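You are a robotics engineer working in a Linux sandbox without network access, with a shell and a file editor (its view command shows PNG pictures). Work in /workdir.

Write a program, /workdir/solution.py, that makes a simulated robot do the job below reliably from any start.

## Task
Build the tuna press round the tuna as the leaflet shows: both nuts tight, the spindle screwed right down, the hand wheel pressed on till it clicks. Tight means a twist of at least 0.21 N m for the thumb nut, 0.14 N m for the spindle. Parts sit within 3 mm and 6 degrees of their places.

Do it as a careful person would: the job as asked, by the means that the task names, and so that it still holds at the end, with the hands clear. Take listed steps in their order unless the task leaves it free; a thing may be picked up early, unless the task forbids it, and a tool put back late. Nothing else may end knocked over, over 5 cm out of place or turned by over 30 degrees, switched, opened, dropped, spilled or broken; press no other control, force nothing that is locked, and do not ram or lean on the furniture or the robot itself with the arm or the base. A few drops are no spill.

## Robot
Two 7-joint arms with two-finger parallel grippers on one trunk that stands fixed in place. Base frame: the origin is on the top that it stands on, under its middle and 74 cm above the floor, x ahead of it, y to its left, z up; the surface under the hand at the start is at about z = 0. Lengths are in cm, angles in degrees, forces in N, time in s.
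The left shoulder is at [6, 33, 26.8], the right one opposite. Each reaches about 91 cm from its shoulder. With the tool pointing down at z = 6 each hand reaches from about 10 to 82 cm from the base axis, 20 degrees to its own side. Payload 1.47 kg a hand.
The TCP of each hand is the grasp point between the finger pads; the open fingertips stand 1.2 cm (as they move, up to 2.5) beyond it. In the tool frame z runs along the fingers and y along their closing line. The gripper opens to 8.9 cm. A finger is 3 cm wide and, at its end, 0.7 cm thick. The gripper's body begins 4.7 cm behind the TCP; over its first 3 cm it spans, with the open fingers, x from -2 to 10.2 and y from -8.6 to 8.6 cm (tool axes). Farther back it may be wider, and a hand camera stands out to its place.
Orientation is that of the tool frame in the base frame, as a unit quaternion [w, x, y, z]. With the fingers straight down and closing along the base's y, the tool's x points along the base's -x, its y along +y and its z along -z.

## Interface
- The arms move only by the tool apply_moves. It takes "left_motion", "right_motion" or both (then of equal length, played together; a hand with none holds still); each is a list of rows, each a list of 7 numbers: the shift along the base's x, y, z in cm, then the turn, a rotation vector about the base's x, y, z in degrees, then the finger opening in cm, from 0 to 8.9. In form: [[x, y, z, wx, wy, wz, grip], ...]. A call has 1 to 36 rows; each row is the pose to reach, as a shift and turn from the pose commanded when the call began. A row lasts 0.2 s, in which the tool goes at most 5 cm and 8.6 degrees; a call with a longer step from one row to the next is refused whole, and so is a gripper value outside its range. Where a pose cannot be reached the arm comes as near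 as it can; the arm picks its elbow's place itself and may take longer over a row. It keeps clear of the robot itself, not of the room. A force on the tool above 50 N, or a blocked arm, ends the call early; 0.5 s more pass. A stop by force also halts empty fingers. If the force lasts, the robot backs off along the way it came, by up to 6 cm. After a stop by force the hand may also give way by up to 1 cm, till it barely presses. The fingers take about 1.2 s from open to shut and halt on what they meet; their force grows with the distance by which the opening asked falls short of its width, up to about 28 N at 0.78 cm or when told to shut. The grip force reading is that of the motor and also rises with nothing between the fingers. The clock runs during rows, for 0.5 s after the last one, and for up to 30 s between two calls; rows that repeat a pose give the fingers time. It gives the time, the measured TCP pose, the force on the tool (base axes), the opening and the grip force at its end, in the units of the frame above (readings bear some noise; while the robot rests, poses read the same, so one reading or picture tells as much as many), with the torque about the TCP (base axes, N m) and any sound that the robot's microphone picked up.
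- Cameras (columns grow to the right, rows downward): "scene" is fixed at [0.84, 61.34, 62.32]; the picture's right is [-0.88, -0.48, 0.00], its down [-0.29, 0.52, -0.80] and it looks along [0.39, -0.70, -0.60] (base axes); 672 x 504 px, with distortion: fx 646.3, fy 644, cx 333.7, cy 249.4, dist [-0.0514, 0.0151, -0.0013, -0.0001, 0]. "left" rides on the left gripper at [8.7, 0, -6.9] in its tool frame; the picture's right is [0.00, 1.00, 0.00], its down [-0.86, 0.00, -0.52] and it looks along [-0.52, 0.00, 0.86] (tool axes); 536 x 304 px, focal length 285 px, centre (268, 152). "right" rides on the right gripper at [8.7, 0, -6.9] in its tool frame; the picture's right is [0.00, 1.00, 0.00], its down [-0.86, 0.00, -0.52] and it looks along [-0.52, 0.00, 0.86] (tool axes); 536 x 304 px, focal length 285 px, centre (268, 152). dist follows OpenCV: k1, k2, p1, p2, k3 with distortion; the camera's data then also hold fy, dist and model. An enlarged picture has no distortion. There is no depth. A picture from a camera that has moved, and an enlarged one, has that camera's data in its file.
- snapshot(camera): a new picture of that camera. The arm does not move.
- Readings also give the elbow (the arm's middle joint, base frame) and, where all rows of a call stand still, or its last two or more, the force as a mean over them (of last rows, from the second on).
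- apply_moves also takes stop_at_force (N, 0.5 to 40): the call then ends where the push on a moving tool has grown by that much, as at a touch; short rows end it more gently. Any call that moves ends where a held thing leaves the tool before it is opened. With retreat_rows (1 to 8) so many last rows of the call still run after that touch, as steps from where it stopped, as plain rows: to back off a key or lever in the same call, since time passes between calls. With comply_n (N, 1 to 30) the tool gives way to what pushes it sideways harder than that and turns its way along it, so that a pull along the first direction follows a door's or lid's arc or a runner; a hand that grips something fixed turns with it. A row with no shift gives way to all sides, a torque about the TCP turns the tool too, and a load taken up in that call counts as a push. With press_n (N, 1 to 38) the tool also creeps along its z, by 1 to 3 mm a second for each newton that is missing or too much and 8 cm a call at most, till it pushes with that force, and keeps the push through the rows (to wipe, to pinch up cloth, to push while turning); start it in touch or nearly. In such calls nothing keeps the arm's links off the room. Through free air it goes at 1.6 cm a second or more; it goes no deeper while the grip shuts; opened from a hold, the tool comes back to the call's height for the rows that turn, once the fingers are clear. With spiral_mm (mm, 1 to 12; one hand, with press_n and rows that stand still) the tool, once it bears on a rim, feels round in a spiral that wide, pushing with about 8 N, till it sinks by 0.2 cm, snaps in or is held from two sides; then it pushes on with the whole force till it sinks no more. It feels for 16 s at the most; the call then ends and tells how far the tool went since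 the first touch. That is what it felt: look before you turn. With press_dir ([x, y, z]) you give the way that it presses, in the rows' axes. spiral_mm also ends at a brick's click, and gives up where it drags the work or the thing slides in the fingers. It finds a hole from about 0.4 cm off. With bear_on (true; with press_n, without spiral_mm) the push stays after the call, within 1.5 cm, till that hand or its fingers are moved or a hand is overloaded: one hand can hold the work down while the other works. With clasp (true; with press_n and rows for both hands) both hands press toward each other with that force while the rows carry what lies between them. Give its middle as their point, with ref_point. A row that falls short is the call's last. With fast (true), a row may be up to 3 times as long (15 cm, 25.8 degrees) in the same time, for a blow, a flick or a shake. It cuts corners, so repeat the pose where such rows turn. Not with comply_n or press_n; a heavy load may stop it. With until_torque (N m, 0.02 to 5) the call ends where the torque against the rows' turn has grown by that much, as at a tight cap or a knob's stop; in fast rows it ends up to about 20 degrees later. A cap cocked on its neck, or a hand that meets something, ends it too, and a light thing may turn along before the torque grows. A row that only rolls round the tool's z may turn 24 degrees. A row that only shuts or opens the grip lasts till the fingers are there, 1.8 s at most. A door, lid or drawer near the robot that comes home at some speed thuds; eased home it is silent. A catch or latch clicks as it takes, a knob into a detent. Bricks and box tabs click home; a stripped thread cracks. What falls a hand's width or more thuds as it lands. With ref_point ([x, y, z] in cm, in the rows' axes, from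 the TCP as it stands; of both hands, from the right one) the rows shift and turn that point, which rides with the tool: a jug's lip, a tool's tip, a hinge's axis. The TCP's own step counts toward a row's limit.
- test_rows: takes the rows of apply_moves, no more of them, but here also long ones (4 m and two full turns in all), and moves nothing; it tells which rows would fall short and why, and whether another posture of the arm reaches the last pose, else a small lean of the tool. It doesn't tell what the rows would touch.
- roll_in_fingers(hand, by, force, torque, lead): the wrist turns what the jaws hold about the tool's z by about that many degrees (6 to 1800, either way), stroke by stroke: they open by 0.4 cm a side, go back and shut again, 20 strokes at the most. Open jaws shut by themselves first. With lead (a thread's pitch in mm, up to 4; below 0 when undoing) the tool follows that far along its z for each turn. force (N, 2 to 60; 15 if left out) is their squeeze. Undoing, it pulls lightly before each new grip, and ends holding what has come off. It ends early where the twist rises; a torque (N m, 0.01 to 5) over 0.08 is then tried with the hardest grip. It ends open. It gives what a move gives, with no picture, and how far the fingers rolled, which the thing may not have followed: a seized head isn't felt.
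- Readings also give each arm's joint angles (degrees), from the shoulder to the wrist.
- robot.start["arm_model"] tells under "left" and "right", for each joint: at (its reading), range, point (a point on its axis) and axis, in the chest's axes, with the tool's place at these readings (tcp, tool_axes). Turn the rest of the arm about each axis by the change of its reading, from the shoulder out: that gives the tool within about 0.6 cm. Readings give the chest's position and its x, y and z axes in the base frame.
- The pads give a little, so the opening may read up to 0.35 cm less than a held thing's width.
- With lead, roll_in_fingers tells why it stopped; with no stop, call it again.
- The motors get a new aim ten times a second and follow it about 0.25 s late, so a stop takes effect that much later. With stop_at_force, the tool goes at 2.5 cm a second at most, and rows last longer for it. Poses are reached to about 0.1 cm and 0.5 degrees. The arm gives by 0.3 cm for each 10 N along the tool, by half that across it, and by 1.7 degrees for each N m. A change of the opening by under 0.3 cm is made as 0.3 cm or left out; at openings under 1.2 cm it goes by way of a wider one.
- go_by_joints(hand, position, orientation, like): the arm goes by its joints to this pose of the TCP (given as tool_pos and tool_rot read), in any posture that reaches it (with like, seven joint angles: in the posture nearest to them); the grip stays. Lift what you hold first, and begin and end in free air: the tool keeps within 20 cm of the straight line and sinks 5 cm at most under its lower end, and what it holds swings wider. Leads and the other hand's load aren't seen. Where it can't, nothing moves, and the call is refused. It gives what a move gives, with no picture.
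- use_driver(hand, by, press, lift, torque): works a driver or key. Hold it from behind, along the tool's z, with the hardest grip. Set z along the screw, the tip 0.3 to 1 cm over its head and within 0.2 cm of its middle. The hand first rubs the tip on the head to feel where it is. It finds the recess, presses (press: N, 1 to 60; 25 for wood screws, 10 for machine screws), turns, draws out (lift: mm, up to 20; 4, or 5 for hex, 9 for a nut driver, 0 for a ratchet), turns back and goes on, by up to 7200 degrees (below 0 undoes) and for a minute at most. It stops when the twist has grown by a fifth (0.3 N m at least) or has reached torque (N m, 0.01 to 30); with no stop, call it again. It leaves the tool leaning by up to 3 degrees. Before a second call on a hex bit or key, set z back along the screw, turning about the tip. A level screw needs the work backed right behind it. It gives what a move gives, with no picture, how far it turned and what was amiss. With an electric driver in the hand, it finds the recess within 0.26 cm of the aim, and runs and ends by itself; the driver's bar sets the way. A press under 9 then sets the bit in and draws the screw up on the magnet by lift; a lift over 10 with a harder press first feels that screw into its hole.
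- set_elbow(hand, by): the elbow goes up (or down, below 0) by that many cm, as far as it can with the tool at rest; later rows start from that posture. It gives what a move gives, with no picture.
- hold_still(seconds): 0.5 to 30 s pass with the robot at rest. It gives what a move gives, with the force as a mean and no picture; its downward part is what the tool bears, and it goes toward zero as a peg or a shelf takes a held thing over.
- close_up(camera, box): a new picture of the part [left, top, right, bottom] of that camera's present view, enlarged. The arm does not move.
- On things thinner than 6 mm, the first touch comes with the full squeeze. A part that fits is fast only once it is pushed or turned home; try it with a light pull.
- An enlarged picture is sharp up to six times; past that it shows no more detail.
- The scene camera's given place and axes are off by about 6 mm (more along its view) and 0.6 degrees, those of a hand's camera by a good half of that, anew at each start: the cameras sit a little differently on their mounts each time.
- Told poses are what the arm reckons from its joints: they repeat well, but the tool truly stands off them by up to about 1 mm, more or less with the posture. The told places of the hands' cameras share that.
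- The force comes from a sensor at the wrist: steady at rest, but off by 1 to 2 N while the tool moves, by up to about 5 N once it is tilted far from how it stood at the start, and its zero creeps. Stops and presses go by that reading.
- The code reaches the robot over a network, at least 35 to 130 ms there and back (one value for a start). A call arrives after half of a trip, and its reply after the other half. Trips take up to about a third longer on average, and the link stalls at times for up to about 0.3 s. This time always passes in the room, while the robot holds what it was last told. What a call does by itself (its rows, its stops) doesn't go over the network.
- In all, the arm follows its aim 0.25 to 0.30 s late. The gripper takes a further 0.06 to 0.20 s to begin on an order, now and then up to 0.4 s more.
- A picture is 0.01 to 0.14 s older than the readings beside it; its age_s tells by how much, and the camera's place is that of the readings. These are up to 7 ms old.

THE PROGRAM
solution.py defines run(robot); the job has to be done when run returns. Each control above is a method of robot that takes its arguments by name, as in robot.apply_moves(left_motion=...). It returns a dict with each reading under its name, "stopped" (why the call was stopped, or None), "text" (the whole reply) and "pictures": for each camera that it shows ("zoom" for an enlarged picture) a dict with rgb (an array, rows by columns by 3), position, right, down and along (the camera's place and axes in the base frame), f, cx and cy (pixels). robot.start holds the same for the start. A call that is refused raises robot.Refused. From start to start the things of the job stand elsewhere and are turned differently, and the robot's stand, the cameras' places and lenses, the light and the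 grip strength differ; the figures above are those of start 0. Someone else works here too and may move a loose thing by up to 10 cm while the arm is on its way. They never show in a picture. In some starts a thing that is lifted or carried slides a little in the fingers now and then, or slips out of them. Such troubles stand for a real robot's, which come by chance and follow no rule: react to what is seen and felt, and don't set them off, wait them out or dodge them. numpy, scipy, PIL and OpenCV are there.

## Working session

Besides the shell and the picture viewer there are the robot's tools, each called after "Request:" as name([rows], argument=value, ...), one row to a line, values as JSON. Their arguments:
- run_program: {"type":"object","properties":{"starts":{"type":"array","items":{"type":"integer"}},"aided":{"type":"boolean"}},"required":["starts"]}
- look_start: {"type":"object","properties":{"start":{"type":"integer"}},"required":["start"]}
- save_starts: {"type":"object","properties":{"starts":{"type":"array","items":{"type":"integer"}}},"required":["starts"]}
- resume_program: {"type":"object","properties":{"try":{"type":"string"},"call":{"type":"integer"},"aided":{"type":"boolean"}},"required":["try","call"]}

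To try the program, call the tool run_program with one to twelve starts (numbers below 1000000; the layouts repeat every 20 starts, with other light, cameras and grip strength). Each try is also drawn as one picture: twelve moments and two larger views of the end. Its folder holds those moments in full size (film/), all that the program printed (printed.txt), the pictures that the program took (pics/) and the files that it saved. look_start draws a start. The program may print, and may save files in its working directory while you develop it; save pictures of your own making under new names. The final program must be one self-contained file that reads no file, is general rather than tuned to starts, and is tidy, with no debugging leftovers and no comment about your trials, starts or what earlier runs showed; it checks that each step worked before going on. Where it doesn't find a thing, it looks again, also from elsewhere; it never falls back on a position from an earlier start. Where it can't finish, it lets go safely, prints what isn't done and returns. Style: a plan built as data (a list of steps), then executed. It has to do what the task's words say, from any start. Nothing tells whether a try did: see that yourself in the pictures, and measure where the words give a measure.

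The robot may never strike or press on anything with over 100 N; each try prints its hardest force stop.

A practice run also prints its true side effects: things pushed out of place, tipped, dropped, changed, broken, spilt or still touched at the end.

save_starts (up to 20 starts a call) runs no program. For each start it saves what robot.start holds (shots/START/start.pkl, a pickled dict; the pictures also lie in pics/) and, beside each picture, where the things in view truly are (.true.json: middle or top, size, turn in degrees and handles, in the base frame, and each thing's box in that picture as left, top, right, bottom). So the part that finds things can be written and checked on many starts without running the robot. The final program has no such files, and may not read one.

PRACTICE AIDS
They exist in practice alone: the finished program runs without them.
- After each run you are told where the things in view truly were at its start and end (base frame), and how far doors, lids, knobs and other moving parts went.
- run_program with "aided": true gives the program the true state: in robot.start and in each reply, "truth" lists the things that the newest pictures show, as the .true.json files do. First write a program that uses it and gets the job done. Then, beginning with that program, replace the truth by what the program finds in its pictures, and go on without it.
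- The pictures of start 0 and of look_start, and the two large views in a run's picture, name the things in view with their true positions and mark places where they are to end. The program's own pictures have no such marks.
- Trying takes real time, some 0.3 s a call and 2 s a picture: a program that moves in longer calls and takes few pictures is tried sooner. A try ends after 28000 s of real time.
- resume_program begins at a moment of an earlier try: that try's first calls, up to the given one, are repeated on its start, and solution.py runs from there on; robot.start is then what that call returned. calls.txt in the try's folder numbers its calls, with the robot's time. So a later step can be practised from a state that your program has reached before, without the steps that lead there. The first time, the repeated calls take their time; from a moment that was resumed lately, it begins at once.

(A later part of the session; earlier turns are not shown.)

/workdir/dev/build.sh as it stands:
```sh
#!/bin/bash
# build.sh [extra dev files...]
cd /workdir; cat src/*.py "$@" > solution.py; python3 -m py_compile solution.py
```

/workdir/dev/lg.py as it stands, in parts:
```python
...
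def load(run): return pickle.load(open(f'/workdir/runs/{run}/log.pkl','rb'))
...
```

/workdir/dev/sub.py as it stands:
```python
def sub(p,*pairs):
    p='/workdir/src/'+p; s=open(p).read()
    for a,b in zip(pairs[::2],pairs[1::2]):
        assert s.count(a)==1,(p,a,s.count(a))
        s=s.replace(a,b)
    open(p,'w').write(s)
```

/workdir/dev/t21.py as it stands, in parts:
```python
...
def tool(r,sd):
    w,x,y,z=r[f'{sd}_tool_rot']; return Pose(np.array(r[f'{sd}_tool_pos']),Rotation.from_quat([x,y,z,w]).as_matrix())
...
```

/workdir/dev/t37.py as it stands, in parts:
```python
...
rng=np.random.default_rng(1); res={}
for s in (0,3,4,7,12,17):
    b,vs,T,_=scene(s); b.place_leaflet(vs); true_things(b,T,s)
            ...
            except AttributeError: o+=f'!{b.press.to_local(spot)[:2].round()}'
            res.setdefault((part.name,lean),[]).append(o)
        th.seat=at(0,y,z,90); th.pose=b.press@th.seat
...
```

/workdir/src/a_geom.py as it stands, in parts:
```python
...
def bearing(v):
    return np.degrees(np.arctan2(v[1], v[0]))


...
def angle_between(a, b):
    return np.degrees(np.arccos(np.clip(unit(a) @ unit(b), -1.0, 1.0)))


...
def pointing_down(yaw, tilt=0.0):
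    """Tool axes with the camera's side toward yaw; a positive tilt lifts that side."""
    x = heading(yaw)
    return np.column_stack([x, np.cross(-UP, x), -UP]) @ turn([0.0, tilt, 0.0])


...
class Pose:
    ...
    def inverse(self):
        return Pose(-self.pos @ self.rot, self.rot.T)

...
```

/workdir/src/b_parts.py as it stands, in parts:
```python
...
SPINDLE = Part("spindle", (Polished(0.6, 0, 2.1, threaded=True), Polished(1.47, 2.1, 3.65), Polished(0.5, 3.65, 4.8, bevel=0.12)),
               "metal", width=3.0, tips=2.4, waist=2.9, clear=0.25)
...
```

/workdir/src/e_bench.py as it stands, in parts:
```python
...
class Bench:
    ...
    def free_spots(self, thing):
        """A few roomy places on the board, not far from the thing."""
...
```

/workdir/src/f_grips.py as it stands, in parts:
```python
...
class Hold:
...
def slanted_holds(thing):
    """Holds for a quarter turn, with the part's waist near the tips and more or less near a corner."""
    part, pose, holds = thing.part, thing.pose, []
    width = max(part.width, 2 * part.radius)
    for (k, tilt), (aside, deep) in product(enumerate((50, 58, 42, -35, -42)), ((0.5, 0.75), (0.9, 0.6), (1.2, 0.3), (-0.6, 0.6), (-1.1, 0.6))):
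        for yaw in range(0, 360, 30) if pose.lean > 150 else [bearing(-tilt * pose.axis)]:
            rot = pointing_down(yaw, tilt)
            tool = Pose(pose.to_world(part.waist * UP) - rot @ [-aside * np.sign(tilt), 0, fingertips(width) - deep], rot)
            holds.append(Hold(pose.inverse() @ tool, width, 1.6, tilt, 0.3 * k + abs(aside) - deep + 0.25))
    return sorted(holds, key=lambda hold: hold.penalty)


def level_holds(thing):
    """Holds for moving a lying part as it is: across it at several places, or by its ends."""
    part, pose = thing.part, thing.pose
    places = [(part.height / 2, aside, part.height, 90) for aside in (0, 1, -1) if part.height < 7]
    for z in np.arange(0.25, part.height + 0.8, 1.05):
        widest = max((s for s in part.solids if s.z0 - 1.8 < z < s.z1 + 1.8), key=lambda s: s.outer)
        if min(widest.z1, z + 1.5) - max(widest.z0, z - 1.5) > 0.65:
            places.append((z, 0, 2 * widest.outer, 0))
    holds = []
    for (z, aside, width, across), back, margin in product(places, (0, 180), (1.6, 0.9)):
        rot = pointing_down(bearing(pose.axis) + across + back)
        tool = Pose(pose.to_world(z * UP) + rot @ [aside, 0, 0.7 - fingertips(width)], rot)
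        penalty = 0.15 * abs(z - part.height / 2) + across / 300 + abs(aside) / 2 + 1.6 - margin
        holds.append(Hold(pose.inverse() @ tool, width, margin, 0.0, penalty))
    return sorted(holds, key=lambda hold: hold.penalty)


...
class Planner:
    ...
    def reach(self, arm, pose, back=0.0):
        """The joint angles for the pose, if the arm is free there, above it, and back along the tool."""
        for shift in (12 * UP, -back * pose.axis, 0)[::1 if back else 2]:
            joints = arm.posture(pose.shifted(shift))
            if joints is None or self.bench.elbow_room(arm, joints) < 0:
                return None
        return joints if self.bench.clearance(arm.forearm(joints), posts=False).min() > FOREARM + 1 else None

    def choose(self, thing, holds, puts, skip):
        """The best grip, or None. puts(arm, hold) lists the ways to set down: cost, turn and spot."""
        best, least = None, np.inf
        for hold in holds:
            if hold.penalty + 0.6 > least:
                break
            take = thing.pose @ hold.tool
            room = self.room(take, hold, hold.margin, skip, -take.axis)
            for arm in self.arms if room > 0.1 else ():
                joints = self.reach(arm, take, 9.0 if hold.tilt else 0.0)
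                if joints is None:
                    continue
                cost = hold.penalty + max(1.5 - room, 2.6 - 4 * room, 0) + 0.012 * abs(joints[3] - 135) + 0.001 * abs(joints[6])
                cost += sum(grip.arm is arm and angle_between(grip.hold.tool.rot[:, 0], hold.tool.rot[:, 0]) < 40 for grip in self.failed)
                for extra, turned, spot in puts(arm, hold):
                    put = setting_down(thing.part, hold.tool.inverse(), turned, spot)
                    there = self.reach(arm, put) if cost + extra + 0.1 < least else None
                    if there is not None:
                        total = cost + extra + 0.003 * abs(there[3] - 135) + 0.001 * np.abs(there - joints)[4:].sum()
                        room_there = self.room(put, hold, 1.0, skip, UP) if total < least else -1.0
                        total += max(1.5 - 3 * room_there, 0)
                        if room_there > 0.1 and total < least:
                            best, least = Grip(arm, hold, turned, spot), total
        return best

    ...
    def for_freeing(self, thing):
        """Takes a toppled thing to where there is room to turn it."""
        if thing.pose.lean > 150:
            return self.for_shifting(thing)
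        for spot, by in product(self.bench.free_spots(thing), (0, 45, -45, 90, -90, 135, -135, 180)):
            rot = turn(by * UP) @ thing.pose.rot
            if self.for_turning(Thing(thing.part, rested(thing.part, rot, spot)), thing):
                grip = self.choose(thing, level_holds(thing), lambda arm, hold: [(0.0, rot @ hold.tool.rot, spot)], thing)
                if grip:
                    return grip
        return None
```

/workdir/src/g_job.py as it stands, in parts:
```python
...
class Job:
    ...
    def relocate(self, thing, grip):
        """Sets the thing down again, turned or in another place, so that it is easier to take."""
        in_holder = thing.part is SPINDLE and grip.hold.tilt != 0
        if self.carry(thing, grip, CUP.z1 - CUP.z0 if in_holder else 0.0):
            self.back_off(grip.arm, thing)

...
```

```bash
cat /tmp/bash_jobs.1000/caa29108613b/rc /tmp/bash_jobs.1000/caa29108613b/stdout /tmp/bash_jobs.1000/caa29108613b/stderr; echo ---; cat /tmp/a0; ps aux | grep "python t3" | head
```

```text
0
('drain block', 90.0) T FT FT FT FT FT
('drain block', 180) TT TFT TFT TT F![23. 26.] TT
('tuna', 90.0) T T T T FT FT
('sleeve', 90.0) T T T FT T FT
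('plunger', 123) FT FT FT F![ 11. -35.] T T
('spacer', 90.0) FT T FT T F![  4. -16.] FT T T FT FT T FT
('thumb nut', 90.0) F![ -4. -33.] T T F![ -9. -34.] F![-15. -22.] T T T T FT T T
('thumb nut', 180) TFT TFT TFT TFT TT TT TT TT TT TT TFT TFT
('spindle', 90.0) FT FT FT FT T F![ 4. -9.]
('hand wheel', 90.0) F![13.  2.] F![ 13. -12.] F![ 14. -11.] F![14. -8.] F![13.  5.] F![12.  4.]
('hand wheel', 180) TF![14. -1.] TF![12. -6.] TF![16. -5.] TF![ 14. -17.] TF![15. -7.] TF![19.  6.]
('drain block', False) [0, 0, 0, 0, 0, 0, 0, 0, 0, 0, 0, 0, 0, 0, 0, 0, 0, 0, 0, 0, 0, 0, 0, 0, 0, 0, 0, 0, 0, 0, 0, 0, 0, 0, 0, 0, 0, 0, 0, 0, 0, 0, 0, 0, 0, 0, 0]
('hand wheel', False) [0, 0, 0, 1, 1, 1, 1, 1, 1, 1, 1, 2, 2, 2, 2, 2, 2, 2, 2, 2, 2, 2, 2, 2, 2, 2, 2, 2, 3, 3, 3, 3, 4, 4, 5, 5, 6, 6, 6, 7, 7]
('drain block', True) [65, 74, 75, 78, 78, 80, 81]
---
('drain block', False) [0, 0, 0, 0, 0, 0, 0, 0, 0, 0, 0, 0, 0, 0, 0, 0, 0, 0, 0, 0, 0, 0, 0, 0, 0, 0, 0, 0, 0, 0, 0, 0, 0, 0, 0, 0, 0, 0, 0, 0, 0, 0, 0, 0, 0, 0, 0]
('hand wheel', False) [0, 0, 0, 1, 1, 1, 1, 1, 1, 1, 1, 2, 2, 2, 2, 2, 2, 2, 2, 2, 2, 2, 2, 2, 2, 2, 2, 2, 3, 3, 3, 3, 4, 4, 5, 5, 6, 6, 6, 7, 7]
('drain block', True) [65, 74, 75, 78, 78, 80, 81]
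agent     8014  0.0  0.0   4320  2660 ?        S    02:18   0:00 grep python t3
```

```bash
cd /workdir/dev; export OMP_NUM_THREADS=1; python - <<'E'
from sub import sub
sub('f_grips.py',
'''    width = max(part.width, 2 * part.radius)
    for (k, tilt), (aside, deep) in product(enumerate((50, 58, 42, -35, -42)), ((0.5, 0.75), (0.9, 0.6), (1.2, 0.3), (-0.6, 0.6), (-1.1, 0.6))):''',
'''    width = max(part.width, 2 * part.radius)
    on_pad = ((0.5, 0.75), (0.9, 0.6), (1.2, 0.3), (-0.6, 0.6), (-1.1, 0.6), (-1.2, 0.3))
    for (k, tilt), (aside, deep) in product(enumerate((50, 58, 42, -35, -42)), on_pad):''',
'''    for (z, aside, width, across), back, margin in product(places, (0, 180), (1.6, 0.9)):
        rot = pointing_down(bearing(pose.axis) + across + back)''','''    for (z, aside, width, across), back, margin, tilt in product(places, (0, 180), (1.6, 0.9), (0, 18, -18)):
        rot = pointing_down(bearing(pose.axis) + across + back, tilt)''',
'''abs(aside) / 2 + 1.6 - margin
        holds.append(Hold(pose.inverse() @ tool, width, margin, 0.0, penalty))''','''abs(aside) / 2 + 1.6 - margin + abs(tilt) / 15
        holds.append(Hold(pose.inverse() @ tool, width, margin, tilt, penalty))''',
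'''        for spot, by in product(self.bench.free_spots(thing), (0, 45, -45, 90, -90, 135, -135, 180)):
''','''        holds = [hold for hold in level_holds(thing) if any(self.takers(thing, hold, thing))]
        for spot, by in product(self.bench.free_spots(thing) if holds else [], (0, 45, -45, 90, -90, 135, -135, 180)):
''',
'''self.choose(thing, level_holds(thing), lambda''','''self.choose(thing, holds, lambda''',
'''    def choose(self, thing, holds, puts, skip):''','''    def takers(self, thing, hold, skip):
        """The arms that can take the thing with this hold, each with its joint angles and the cost."""
        take = thing.pose @ hold.tool
        room = self.room(take, hold, hold.margin, skip, -take.axis)
        for arm in self.arms if room > 0.1 else ():
            joints = self.reach(arm, take, 9.0 if hold.tilt else 0.0)
            if joints is not None:
                cost = hold.penalty + max(1.5 - room, 2.6 - 4 * room, 0) + 0.012 * abs(joints[3] - 135) + 0.001 * abs(joints[6])
                cost += sum(grip.arm is arm and angle_between(grip.hold.tool.rot[:, 0], hold.tool.rot[:, 0]) < 40 for grip in self.failed)
                yield arm, joints, cost

    def choose(self, thing, holds, puts, skip):''',
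'''            take = thing.pose @ hold.tool
            room = self.room(take, hold, hold.margin, skip, -take.axis)
            for arm in self.arms if room > 0.1 else ():
                joints = self.reach(arm, take, 9.0 if hold.tilt else 0.0)
                if joints is None:
                    continue
                cost = hold.penalty + max(1.5 - room, 2.6 - 4 * room, 0) + 0.012 * abs(joints[3] - 135) + 0.001 * abs(joints[6])
                cost += sum(grip.arm is arm and angle_between(grip.hold.tool.rot[:, 0], hold.tool.rot[:, 0]) < 40 for grip in self.failed)
''','''            for arm, joints, cost in self.takers(thing, hold, skip):
''')
sub('g_job.py','''in_holder = thing.part is SPINDLE and grip.hold.tilt != 0''','''in_holder = thing.part is SPINDLE and abs(grip.hold.tilt) > 30''')
E
sed -i 's/^for s in (0,3,4,7,12,17):/for s in map(int,sys.argv[1:]):/; s/^            o=.."*$/            o=""; t0=time.time()/; s/res.setdefault((part.name,lean),\[\]).append(o)/res.setdefault((part.name,lean),[]).append(o+(f"({time.time()-t0:.0f}s)" if time.time()-t0>8 else ""))/' t37.py; (timeout 500 python t37.py 0 3 4 > /tmp/a0 2>&1 & timeout 500 python t37.py 7 12 17 > /tmp/a1 2>&1; wait); cat /tmp/a0 /tmp/a1
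```

```text
('drain block', 90.0) T FT FT
('drain block', 180) TT TFT TFT
('tuna', 90.0) T T T
('sleeve', 90.0) T T T
('plunger', 123) FT FT FT
('spacer', 90.0) FT T FT T F![  4. -16.] FT
('thumb nut', 90.0) FT T T F![ -9. -34.] FT T
('thumb nut', 180) TFT TFT TFT TFT TT TT
('spindle', 90.0) FT FT FT
('hand wheel', 90.0) FT(12s) FT T
('hand wheel', 180) TT TFT(10s) TT
('drain block', 90.0) T FT T
('drain block', 180) TT TT TT
('tuna', 90.0) T FT T
('sleeve', 90.0) T T T
('plunger', 123) FT FT FT
('spacer', 90.0) FT T FT FT F![ 12. -31.] T
('thumb nut', 90.0) T T T FT T FT
('thumb nut', 180) TFT TT TT TT TFT TFT
('spindle', 90.0) FT T T
('hand wheel', 90.0) T FT(8s) T
('hand wheel', 180) TFT(13s) TT TT
```

```bash
cd /workdir; cp solution.py dev/solution_021.txt; dev/build.sh dev/logger.py dev/dropper.py; python - <<'E'
import pickle
s=pickle.load(open('/workdir/shots/0/start.pkl','rb')); print(s['pictures'].keys())
E
```

```text
dict_keys(['scene', 'right', 'left'])
```

Request:
run_program(starts=[60,61,62,63,64,65,68,70,73,76], aided=true)

```text
start 60: the program ran to its end; ended at 1376 s after 572 calls; force stops 0; side effects: none; picture: runs/022_start60/film.png
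truly, at the start (base frame, cm): drip dish middle [35.0, 12.0, 2.2], turned -90.0 degrees; drain block middle [34.0, 24.0, 2.3], turned -90.0 degrees; cake of tuna middle [44.6, 15.1, 2.7], turned -93.0 degrees; perforated sleeve middle [45.7, 7.0, 4.4], turned 149.0 degrees; plunger middle [26.8, -23.9, 2.9], turned 10.0 degrees; bridge bar middle [47.5, -33.5, 3.3], turned -90.0 degrees; spacer tube middle [40.0, -33.0, 5.9], turned -90.0 degrees; spacer tube middle [40.0, -39.0, 5.9], turned -90.0 degrees; thumb nut middle [29.4, -32.8, 2.0], turned 16.0 degrees; thumb nut middle [35.4, -43.1, 2.0], turned 175.0 degrees; spindle middle [41.7, -19.7, 2.7], turned 133.0 degrees; hand wheel middle [43.7, -6.9, 2.1], turned 89.0 degrees; press plinth middle [31.0, -8.0, 8.5], turned -90.0 degrees; press parts board middle [36.0, -8.0, 1.4], turned -90.0 degrees; tuna press leaflet middle [62.3, -11.3, 13.3], turned -90.0 degrees
truly, at the end (base frame, cm): drip dish middle [31.0, -8.0, 5.2], turned -67.0 degrees; drain block middle [30.9, -8.0, 5.7], turned -143.0 degrees; cake of tuna middle [30.9, -8.0, 8.2], turned -160.0 degrees; perforated sleeve middle [30.9, -8.0, 7.8], turned 81.0 degrees; plunger middle [30.8, -8.0, 11.4], turned -46.0 degrees; bridge bar middle [31.0, -8.0, 14.4], turned -90.0 degrees; spacer tube middle [31.0, 0.0, 8.8], turned -68.0 degrees; spacer tube middle [31.0, -16.0, 8.8], turned -73.0 degrees; thumb nut middle [31.0, -16.0, 15.4], turned -51.0 degrees; thumb nut middle [31.0, 0.0, 15.4], turned -179.0 degrees; spindle middle [31.0, -8.0, 15.6], turned 47.0 degrees; hand wheel middle [31.0, -8.0, 17.6], turned 90.0 degrees
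 161 TROUBLE DROP sleeve
 227 TROUBLE DROP plunger
 313 TROUBLE DROP spacer
 513 TROUBLE DROP hand wheel
The press is built.
real s 2531 calls 573

start 61: the program ran to its end; ended at 1363 s after 589 calls; force stops 0; side effects: none; picture: runs/022_start61/film.png
truly, at the start (base frame, cm): drip dish middle [35.0, 12.0, 2.2], turned -90.0 degrees; drain block middle [35.7, 22.2, 2.3], turned 6.0 degrees; cake of tuna middle [47.3, 9.1, 2.7], turned -54.0 degrees; perforated sleeve middle [52.3, 21.0, 4.1], turned -81.0 degrees; plunger middle [27.5, -26.9, 2.9], turned -18.0 degrees; bridge bar middle [47.5, -33.5, 3.3], turned -90.0 degrees; spacer tube middle [40.0, -33.0, 5.9], turned -90.0 degrees; spacer tube middle [40.0, -39.0, 5.9], turned -90.0 degrees; thumb nut middle [26.3, -34.9, 2.0], turned 137.0 degrees; thumb nut middle [25.9, -41.0, 2.0], turned -52.0 degrees; spindle middle [40.0, -25.0, 3.6], turned -90.0 degrees; hand wheel middle [45.3, -16.9, 2.1], turned -58.0 degrees; press plinth middle [31.0, -8.0, 8.5], turned -90.0 degrees; press parts board middle [36.0, -8.0, 1.4], turned -90.0 degrees; tuna press leaflet middle [62.4, -11.1, 13.3], turned -90.0 degrees
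truly, at the end (base frame, cm): drip dish middle [31.0, -8.0, 5.2], turned -67.0 degrees; drain block middle [31.0, -8.0, 5.7], turned -14.0 degrees; cake of tuna middle [31.0, -7.9, 8.2], turned -76.0 degrees; perforated sleeve middle [31.0, -8.0, 7.8], turned -58.0 degrees; plunger middle [31.0, -7.9, 11.4], turned -49.0 degrees; bridge bar middle [31.0, -8.0, 14.4], turned -90.0 degrees; spacer tube middle [31.0, 0.0, 8.8], turned -67.0 degrees; spacer tube middle [31.0, -16.0, 8.8], turned -67.0 degrees; thumb nut middle [31.0, -16.0, 15.4], turned 102.0 degrees; thumb nut middle [31.0, 0.0, 15.4], turned -45.0 degrees; spindle middle [31.0, -8.0, 15.6], turned -77.0 degrees; hand wheel middle [31.0, -8.0, 17.6], turned -90.0 degrees
 109 TROUBLE DROP drain block
 173 TROUBLE DROP tuna
 286 TROUBLE DROP plunger
 531 TROUBLE DROP hand wheel
The press is built.
real s 2497 calls 590

start 62: the program ran to its end; ended at 1520 s after 694 calls; force stops 0; side effects: none; picture: runs/022_start62/film.png
truly, at the start (base frame, cm): drip dish middle [35.0, 17.0, 2.2], turned -90.0 degrees; drain block middle [34.0, 29.0, 2.3], turned -90.0 degrees; cake of tuna middle [47.4, 17.5, 2.7], turned 35.0 degrees; perforated sleeve middle [52.8, 27.2, 4.0], turned -48.0 degrees; plunger middle [35.7, -41.6, 2.9], turned 78.0 degrees; bridge bar middle [47.5, -28.5, 3.3], turned -90.0 degrees; spacer tube middle [40.0, -28.0, 5.9], turned -90.0 degrees; spacer tube middle [40.0, -34.0, 5.9], turned -90.0 degrees; thumb nut middle [22.6, -22.1, 2.0], turned 134.0 degrees; thumb nut middle [35.3, -31.7, 2.0], turned -169.0 degrees; spindle middle [38.5, -17.2, 2.7], turned 160.0 degrees; hand wheel middle [44.4, -9.9, 2.1], turned 28.0 degrees; press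 plinth middle [31.0, -3.0, 8.5], turned -90.0 degrees; tuna press leaflet middle [63.0, -3.0, 13.3], turned -90.0 degrees; press parts board middle [36.0, -3.0, 1.4], turned -90.0 degrees
truly, at the end (base frame, cm): drip dish middle [31.0, -3.0, 5.2], turned -157.0 degrees; drain block middle [31.0, -3.0, 5.7], turned -127.0 degrees; cake of tuna middle [31.0, -3.0, 8.2], turned -34.0 degrees; perforated sleeve middle [31.0, -3.1, 7.8], turned -24.0 degrees; plunger middle [31.0, -3.1, 11.4], turned -168.0 degrees; bridge bar middle [31.1, -3.0, 14.4], turned -90.0 degrees; spacer tube middle [31.0, 5.0, 8.8], turned -68.0 degrees; spacer tube middle [31.1, -11.0, 8.8], turned -68.0 degrees; thumb nut middle [31.0, -11.0, 15.4], turned 76.0 degrees; thumb nut middle [31.0, 5.0, 15.4], turned 94.0 degrees; spindle middle [31.1, -3.0, 15.5], turned -85.0 degrees; hand wheel middle [31.1, -3.0, 17.6], turned -45.0 degrees
 209 TROUBLE DROP plunger
 340 TROUBLE DROP thumb nut
 409 TROUBLE DROP thumb nut
 528 TROUBLE DROP hand wheel
The press is built.
real s 2712 calls 690

start 63: the program ran to its end; ended at 1401 s after 616 calls; force stops 0; side effects: none; picture: runs/022_start63/film.png
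truly, at the start (base frame, cm): drip dish middle [29.3, 15.9, 2.2], turned 6.0 degrees; drain block middle [33.9, 29.3, 2.3], turned -156.0 degrees; cake of tuna middle [41.0, 16.0, 2.7], turned -90.0 degrees; perforated sleeve middle [47.4, 29.6, 4.1], turned 171.0 degrees; plunger middle [27.2, -39.5, 2.9], turned -133.0 degrees; bridge bar middle [42.5, -28.5, 3.3], turned -90.0 degrees; spacer tube middle [35.0, -28.0, 5.9], turned -90.0 degrees; spacer tube middle [35.0, -34.0, 5.9], turned -90.0 degrees; thumb nut middle [23.9, -29.8, 2.0], turned -170.0 degrees; thumb nut middle [18.7, -32.3, 2.0], turned -89.0 degrees; spindle middle [36.4, -16.6, 2.7], turned 133.0 degrees; hand wheel middle [44.2, -10.3, 2.1], turned 0.0 degrees; tuna press leaflet middle [58.0, -3.0, 13.3], turned -90.0 degrees; press plinth middle [26.0, -3.0, 8.5], turned -90.0 degrees; press parts board middle [31.0, -3.0, 1.4], turned -90.0 degrees
truly, at the end (base frame, cm): drip dish middle [26.0, -3.0, 5.2], turned 29.0 degrees; drain block middle [26.1, -2.9, 5.7], turned 106.0 degrees; cake of tuna middle [26.1, -3.0, 8.2], turned -157.0 degrees; perforated sleeve middle [26.1, -3.0, 7.8], turned 66.0 degrees; plunger middle [26.0, -3.0, 11.4], turned -91.0 degrees; bridge bar middle [26.0, -3.0, 14.4], turned -90.0 degrees; spacer tube middle [26.0, 5.0, 8.8], turned -56.0 degrees; spacer tube middle [26.0, -11.0, 8.8], turned -69.0 degrees; thumb nut middle [26.0, 5.0, 15.4], turned -141.0 degrees; thumb nut middle [26.0, -11.0, 15.4], turned -11.0 degrees; hand wheel middle [26.0, -3.0, 17.6], turned -45.0 degrees
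 109 TROUBLE DROP drain block
 204 TROUBLE DROP sleeve
 269 TROUBLE DROP plunger
 331 TROUBLE DROP spacer
The press is built.
real s 2598 calls 617

start 64: the program ran to its end; ended at 1798 s after 883 calls; force stops 0; side effects: none; picture: runs/022_start64/film.png
truly, at the start (base frame, cm): drip dish middle [30.0, 22.0, 2.2], turned -90.0 degrees; drain block middle [29.0, 34.0, 2.3], turned -90.0 degrees; cake of tuna middle [39.8, 19.0, 2.7], turned -176.0 degrees; perforated sleeve middle [42.8, 35.5, 4.4], turned 40.0 degrees; plunger middle [27.7, -22.0, 2.9], turned 99.0 degrees; bridge bar middle [42.5, -23.5, 3.3], turned -90.0 degrees; spacer tube middle [35.0, -23.0, 5.9], turned -90.0 degrees; spacer tube middle [35.0, -29.0, 5.9], turned -90.0 degrees; thumb nut middle [17.3, -17.8, 2.0], turned -68.0 degrees; thumb nut middle [23.4, -28.1, 2.0], turned 95.0 degrees; spindle middle [26.4, -15.3, 2.7], turned -125.0 degrees; hand wheel middle [39.2, -1.6, 2.1], turned -107.0 degrees; tuna press leaflet middle [57.8, 0.1, 13.3], turned -91.0 degrees; press parts board middle [31.0, 2.0, 1.4], turned -90.0 degrees; press plinth middle [26.0, 2.0, 8.5], turned -90.0 degrees
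truly, at the end (base frame, cm): drip dish middle [26.0, 2.0, 5.2], turned -65.0 degrees; cake of tuna middle [26.1, 2.0, 8.2], turned 117.0 degrees; perforated sleeve middle [26.0, 2.0, 7.8], turned -31.0 degrees; plunger middle [26.1, 2.0, 11.4], turned 45.0 degrees; bridge bar middle [26.1, 2.0, 14.4], turned -90.0 degrees; spacer tube middle [26.1, 10.0, 8.8], turned -67.0 degrees; spacer tube middle [26.0, -6.0, 8.8], turned -68.0 degrees; thumb nut middle [26.0, -6.0, 15.4], turned 49.0 degrees; thumb nut middle [26.0, 10.0, 15.4], turned 18.0 degrees; hand wheel middle [26.1, 2.0, 17.6], turned -44.0 degrees
  76 TROUBLE the drip dish is not where it was
 116 TROUBLE DROP drip dish
 177 TROUBLE the right arm cannot go there: it found no way there; nothing moved
 249 TROUBLE DROP sleeve
 315 TROUBLE DROP plunger
 464 TROUBLE DROP thumb nut
 621 TROUBLE DROP thumb nut
 652 TROUBLE the thumb nut is not where it was
 819 TROUBLE DROP hand wheel
The press is built.
real s 3233 calls 880

start 65: the program ran to its end; ended at 1151 s after 755 calls; force stops 0; side effects: none; picture: runs/022_start65/film.png
truly, at the start (base frame, cm): drip dish middle [30.0, 22.0, 2.2], turned -90.0 degrees; drain block middle [29.3, 31.2, 2.3], turned 88.0 degrees; cake of tuna middle [40.8, 17.7, 2.7], turned -170.0 degrees; perforated sleeve middle [41.3, 26.1, 4.4], turned 9.0 degrees; plunger middle [20.4, -27.6, 2.9], turned -170.0 degrees; bridge bar middle [42.5, -23.5, 3.3], turned -90.0 degrees; spacer tube middle [35.0, -23.0, 5.9], turned -90.0 degrees; spacer tube middle [35.0, -29.0, 5.9], turned -90.0 degrees; thumb nut middle [19.3, -20.8, 2.0], turned 70.0 degrees; thumb nut middle [30.5, -30.7, 2.0], turned 70.0 degrees; spindle middle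 [35.0, -15.0, 3.6], turned -90.0 degrees; hand wheel middle [40.6, 4.1, 2.1], turned 135.0 degrees; press plinth middle [26.0, 2.0, 8.5], turned -90.0 degrees; press parts board middle [31.0, 2.0, 1.4], turned -90.0 degrees; tuna press leaflet middle [57.9, 1.3, 13.3], turned -91.0 degrees
truly, at the end (base frame, cm): drip dish middle [26.0, 2.0, 5.2], turned -68.0 degrees; drain block middle [26.0, 2.0, 5.7], turned 80.0 degrees; cake of tuna middle [26.0, 2.0, 8.2], turned 124.0 degrees; perforated sleeve middle [26.0, 2.1, 7.8], turned -58.0 degrees; plunger middle [25.9, 2.0, 11.4], turned -143.0 degrees; bridge bar middle [26.0, 2.0, 14.4], turned -90.0 degrees; spacer tube middle [26.1, 10.0, 8.9], turned -68.0 degrees; spacer tube middle [26.0, -6.1, 8.9], turned -68.0 degrees; thumb nut middle [19.3, -20.8, 2.0], turned 70.0 degrees; thumb nut middle [40.0, 16.0, 2.0], turned -165.0 degrees; spindle middle [35.0, -15.0, 3.6], turned -90.0 degrees; hand wheel middle [40.6, 4.1, 2.1], turned 135.0 degrees
 187 TROUBLE DROP plunger
 320 TROUBLE DROP thumb nut
Stopped because the thumb nut could not be built in (out of attempts). Not built in: thumb nut, thumb nut, spindle, hand wheel
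real s 1782 calls 756

start 68: the program ran to its end; ended at 958 s after 553 calls; force stops 0; side effects: none; picture: runs/022_start68/film.png
truly, at the start (base frame, cm): drip dish middle [33.2, 10.9, 2.2], turned -88.0 degrees; drain block middle [54.1, 25.2, 1.1], turned -28.0 degrees; cake of tuna middle [48.5, 13.0, 2.7], turned 90.0 degrees; perforated sleeve middle [45.0, 22.0, 4.4], turned -90.0 degrees; bridge bar middle [47.5, -33.5, 3.3], turned -90.0 degrees; spacer tube middle [40.0, -33.0, 5.9], turned -90.0 degrees; spacer tube middle [40.0, -39.0, 5.9], turned -90.0 degrees; thumb nut middle [35.3, -38.0, 2.0], turned -118.0 degrees; thumb nut middle [36.6, -43.8, 2.0], turned -73.0 degrees; spindle middle [40.0, -25.0, 3.6], turned -90.0 degrees; hand wheel middle [44.6, -5.4, 2.1], turned -25.0 degrees; press plinth middle [31.0, -8.0, 8.5], turned -90.0 degrees; press parts board middle [36.0, -8.0, 1.4], turned -90.0 degrees; tuna press leaflet middle [63.0, -8.0, 13.3], turned -90.0 degrees
truly, at the end (base frame, cm): drip dish middle [31.0, -8.1, 5.2], turned -66.0 degrees; drain block middle [31.0, -8.1, 5.7], turned 9.0 degrees; cake of tuna middle [31.0, -8.1, 8.2], turned 9.0 degrees; perforated sleeve middle [31.0, -8.1, 7.8], turned -157.0 degrees; plunger middle [31.0, -8.1, 11.4], turned -125.0 degrees; bridge bar middle [47.5, -33.5, 3.3], turned -90.0 degrees; spacer tube middle [43.7, -31.1, 2.2], turned -164.0 degrees; spacer tube middle [31.0, 0.0, 8.9], turned 53.0 degrees; thumb nut middle [35.3, -38.0, 2.0], turned -118.0 degrees; thumb nut middle [36.6, -43.8, 2.0], turned -73.0 degrees; spindle middle [40.0, -25.0, 3.6], turned -90.0 degrees; hand wheel middle [44.6, -5.4, 2.1], turned -25.0 degrees
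 187 TROUBLE DROP plunger
 252 TROUBLE DROP spacer
 279 TROUBLE neither hand gets at the spacer
 302 TROUBLE neither hand gets at the spacer
 375 TROUBLE the spacer is not where it was
 424 TROUBLE neither hand gets at the spacer
 447 TROUBLE neither hand gets at the spacer
 497 TROUBLE the left arm cannot go there: it found no way there; nothing moved
 501 TROUBLE the right arm cannot go there: it found no way there; nothing moved
 505 TROUBLE the left arm cannot go there: it found no way there; nothing moved
 507 TROUBLE the left arm cannot go there: it found no way there; nothing moved
 511 TROUBLE the right arm cannot go there: it found no way there; nothing moved
 515 TROUBLE the left arm cannot go there: it found no way there; nothing moved
 517 TROUBLE the left arm cannot go there: it found no way there; nothing moved
 521 TROUBLE the right arm cannot go there: it found no way there; nothing moved
 525 TROUBLE the left arm cannot go there: it found no way there; nothing moved
Stopped because the spacer could not be built in (the left arm cannot go there: it found no way there; nothing moved). Not built in: spacer, bridge, thumb nut, thumb nut, spindle, hand wheel
real s 1301 calls 527

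start 70: the program ran to its end; ended at 1332 s after 566 calls; force stops 0; side effects: press dish was dropped, not set down; press tuna was dropped, not set down; press nut1 was dropped, not set down; picture: runs/022_start70/film.png
truly, at the start (base frame, cm): drip dish middle [35.0, 17.0, 2.2], turned -90.0 degrees; drain block middle [34.0, 29.0, 2.3], turned -90.0 degrees; cake of tuna middle [45.5, 11.5, 2.7], turned 92.0 degrees; perforated sleeve middle [49.9, 28.7, 4.4], turned 155.0 degrees; plunger middle [23.4, -20.2, 2.9], turned 154.0 degrees; bridge bar middle [47.5, -28.5, 3.3], turned -90.0 degrees; spacer tube middle [40.0, -28.0, 5.9], turned -90.0 degrees; spacer tube middle [40.0, -34.0, 5.9], turned -90.0 degrees; thumb nut middle [34.8, -26.0, 2.0], turned 140.0 degrees; thumb nut middle [25.7, -31.1, 2.0], turned 90.0 degrees; spindle middle [44.4, -20.4, 2.7], turned 21.0 degrees; hand wheel middle [47.4, 0.0, 2.1], turned 101.0 degrees; press plinth middle [31.0, -3.0, 8.5], turned -90.0 degrees; press parts board middle [36.0, -3.0, 1.4], turned -90.0 degrees; tuna press leaflet middle [63.0, -3.0, 13.3], turned -90.0 degrees
truly, at the end (base frame, cm): drip dish middle [31.0, -2.9, 5.2], turned -154.0 degrees; drain block middle [31.0, -2.9, 5.7], turned -128.0 degrees; cake of tuna middle [31.0, -2.9, 8.2], turned -146.0 degrees; perforated sleeve middle [31.0, -2.9, 7.8], turned 87.0 degrees; plunger middle [31.0, -3.0, 11.4], turned 177.0 degrees; bridge bar middle [31.0, -3.0, 14.4], turned -90.0 degrees; spacer tube middle [31.0, 5.0, 8.8], turned -68.0 degrees; spacer tube middle [31.0, -11.0, 8.8], turned -67.0 degrees; thumb nut middle [31.0, 5.0, 15.4], turned 152.0 degrees; thumb nut middle [31.0, -11.0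, 15.4], turned 97.0 degrees; spindle middle [31.0, -3.0, 15.5], turned 109.0 degrees; hand wheel middle [31.0, -3.0, 17.6], turned 91.0 degrees
  85 TROUBLE DROP drip dish
 172 TROUBLE DROP tuna
 265 TROUBLE DROP plunger
 428 TROUBLE DROP thumb nut
The press is built.
real s 2439 calls 567

start 73: the program ran to its end; ended at 704 s after 420 calls; force stops 0; side effects: none; picture: runs/022_start73/film.png
truly, at the start (base frame, cm): drip dish middle [30.0, 22.0, 2.2], turned -90.0 degrees; drain block middle [30.4, 33.0, 2.3], turned -148.0 degrees; cake of tuna middle [42.9, 16.4, 2.7], turned 88.0 degrees; perforated sleeve middle [49.4, 29.1, 3.2], turned 140.0 degrees; plunger middle [20.1, -15.4, 2.9], turned -83.0 degrees; bridge bar middle [42.5, -23.5, 3.3], turned -90.0 degrees; spacer tube middle [35.0, -23.0, 5.9], turned -90.0 degrees; spacer tube middle [35.0, -29.0, 5.9], turned -90.0 degrees; thumb nut middle [24.0, -23.8, 2.0], turned -55.0 degrees; thumb nut middle [25.4, -29.0, 2.0], turned -172.0 degrees; spindle middle [30.8, -13.0, 2.7], turned -48.0 degrees; hand wheel middle [41.9, 8.2, 2.1], turned -83.0 degrees; press plinth middle [26.0, 2.0, 8.5], turned -90.0 degrees; tuna press leaflet middle [58.0, 2.0, 13.3], turned -90.0 degrees; press parts board middle [31.0, 2.0, 1.4], turned -90.0 degrees
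truly, at the end (base frame, cm): 
  81 TROUBLE the drip dish slipped out of the fingers
 146 TROUBLE DROP drain block
 237 TROUBLE the sleeve slipped out of the fingers
 267 TROUBLE the sleeve is not where it was
 296 TROUBLE the right arm cannot go there: it found no way there; nothing moved
 300 TROUBLE the left arm cannot go there: it found no way there; nothing moved
 304 TROUBLE the right arm cannot go there: it found no way there; nothing moved
 306 TROUBLE the right arm cannot go there: it found no way there; nothing moved
 312 TROUBLE the sleeve is not where it was
 344 TROUBLE the sleeve is not where it was
 381 TROUBLE the sleeve is not where it was
Stopped because the sleeve could not be built in (out of attempts). Not built in: sleeve, plunger, spacer, spacer, bridge, thumb nut, thumb nut, spindle, hand wheel
real s 969 calls 409

start 76: the program ran to its end; ended at 1382 s after 575 calls; force stops 0; side effects: none; picture: runs/022_start76/film.png
truly, at the start (base frame, cm): drip dish middle [35.0, 17.0, 2.2], turned -90.0 degrees; drain block middle [36.5, 31.8, 2.3], turned 34.0 degrees; cake of tuna middle [48.2, 14.9, 2.7], turned -157.0 degrees; perforated sleeve middle [45.7, 29.3, 4.4], turned 23.0 degrees; plunger middle [33.7, -23.7, 2.9], turned 52.0 degrees; bridge bar middle [47.5, -28.5, 3.3], turned -90.0 degrees; spacer tube middle [40.0, -28.0, 5.9], turned -90.0 degrees; spacer tube middle [40.0, -34.0, 5.9], turned -90.0 degrees; thumb nut middle [26.3, -26.8, 2.0], turned -81.0 degrees; thumb nut middle [30.1, -39.8, 2.0], turned 88.0 degrees; spindle middle [42.5, -14.9, 2.7], turned 93.0 degrees; hand wheel middle [46.8, -6.0, 2.1], turned -76.0 degrees; press plinth middle [31.0, -3.0, 8.5], turned -90.0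 degrees; press parts board middle [36.0, -3.0, 1.4], turned -90.0 degrees; tuna press leaflet middle [63.0, -3.0, 13.3], turned -90.0 degrees
truly, at the end (base frame, cm): drip dish middle [31.1, -3.0, 5.2], turned -157.0 degrees; drain block middle [31.1, -3.0, 5.7], turned -48.0 degrees; cake of tuna middle [31.1, -3.0, 8.2], turned 122.0 degrees; perforated sleeve middle [31.1, -3.0, 7.8], turned -43.0 degrees; plunger middle [31.0, -3.0, 11.4], turned 52.0 degrees; bridge bar middle [31.0, -3.0, 14.4], turned -90.0 degrees; spacer tube middle [31.0, -11.0, 8.8], turned 173.0 degrees; thumb nut middle [31.0, -11.0, 15.4], turned -146.0 degrees; thumb nut middle [31.0, 5.0, 15.4], turned -142.0 degrees; spindle middle [31.0, -3.0, 15.6], turned 26.0 degrees; hand wheel middle [31.0, -3.0, 17.6], turned -91.0 degrees
 161 TROUBLE DROP sleeve
 227 TROUBLE DROP plunger
 315 TROUBLE DROP spacer
The press is built.
real s 2555 calls 576
```

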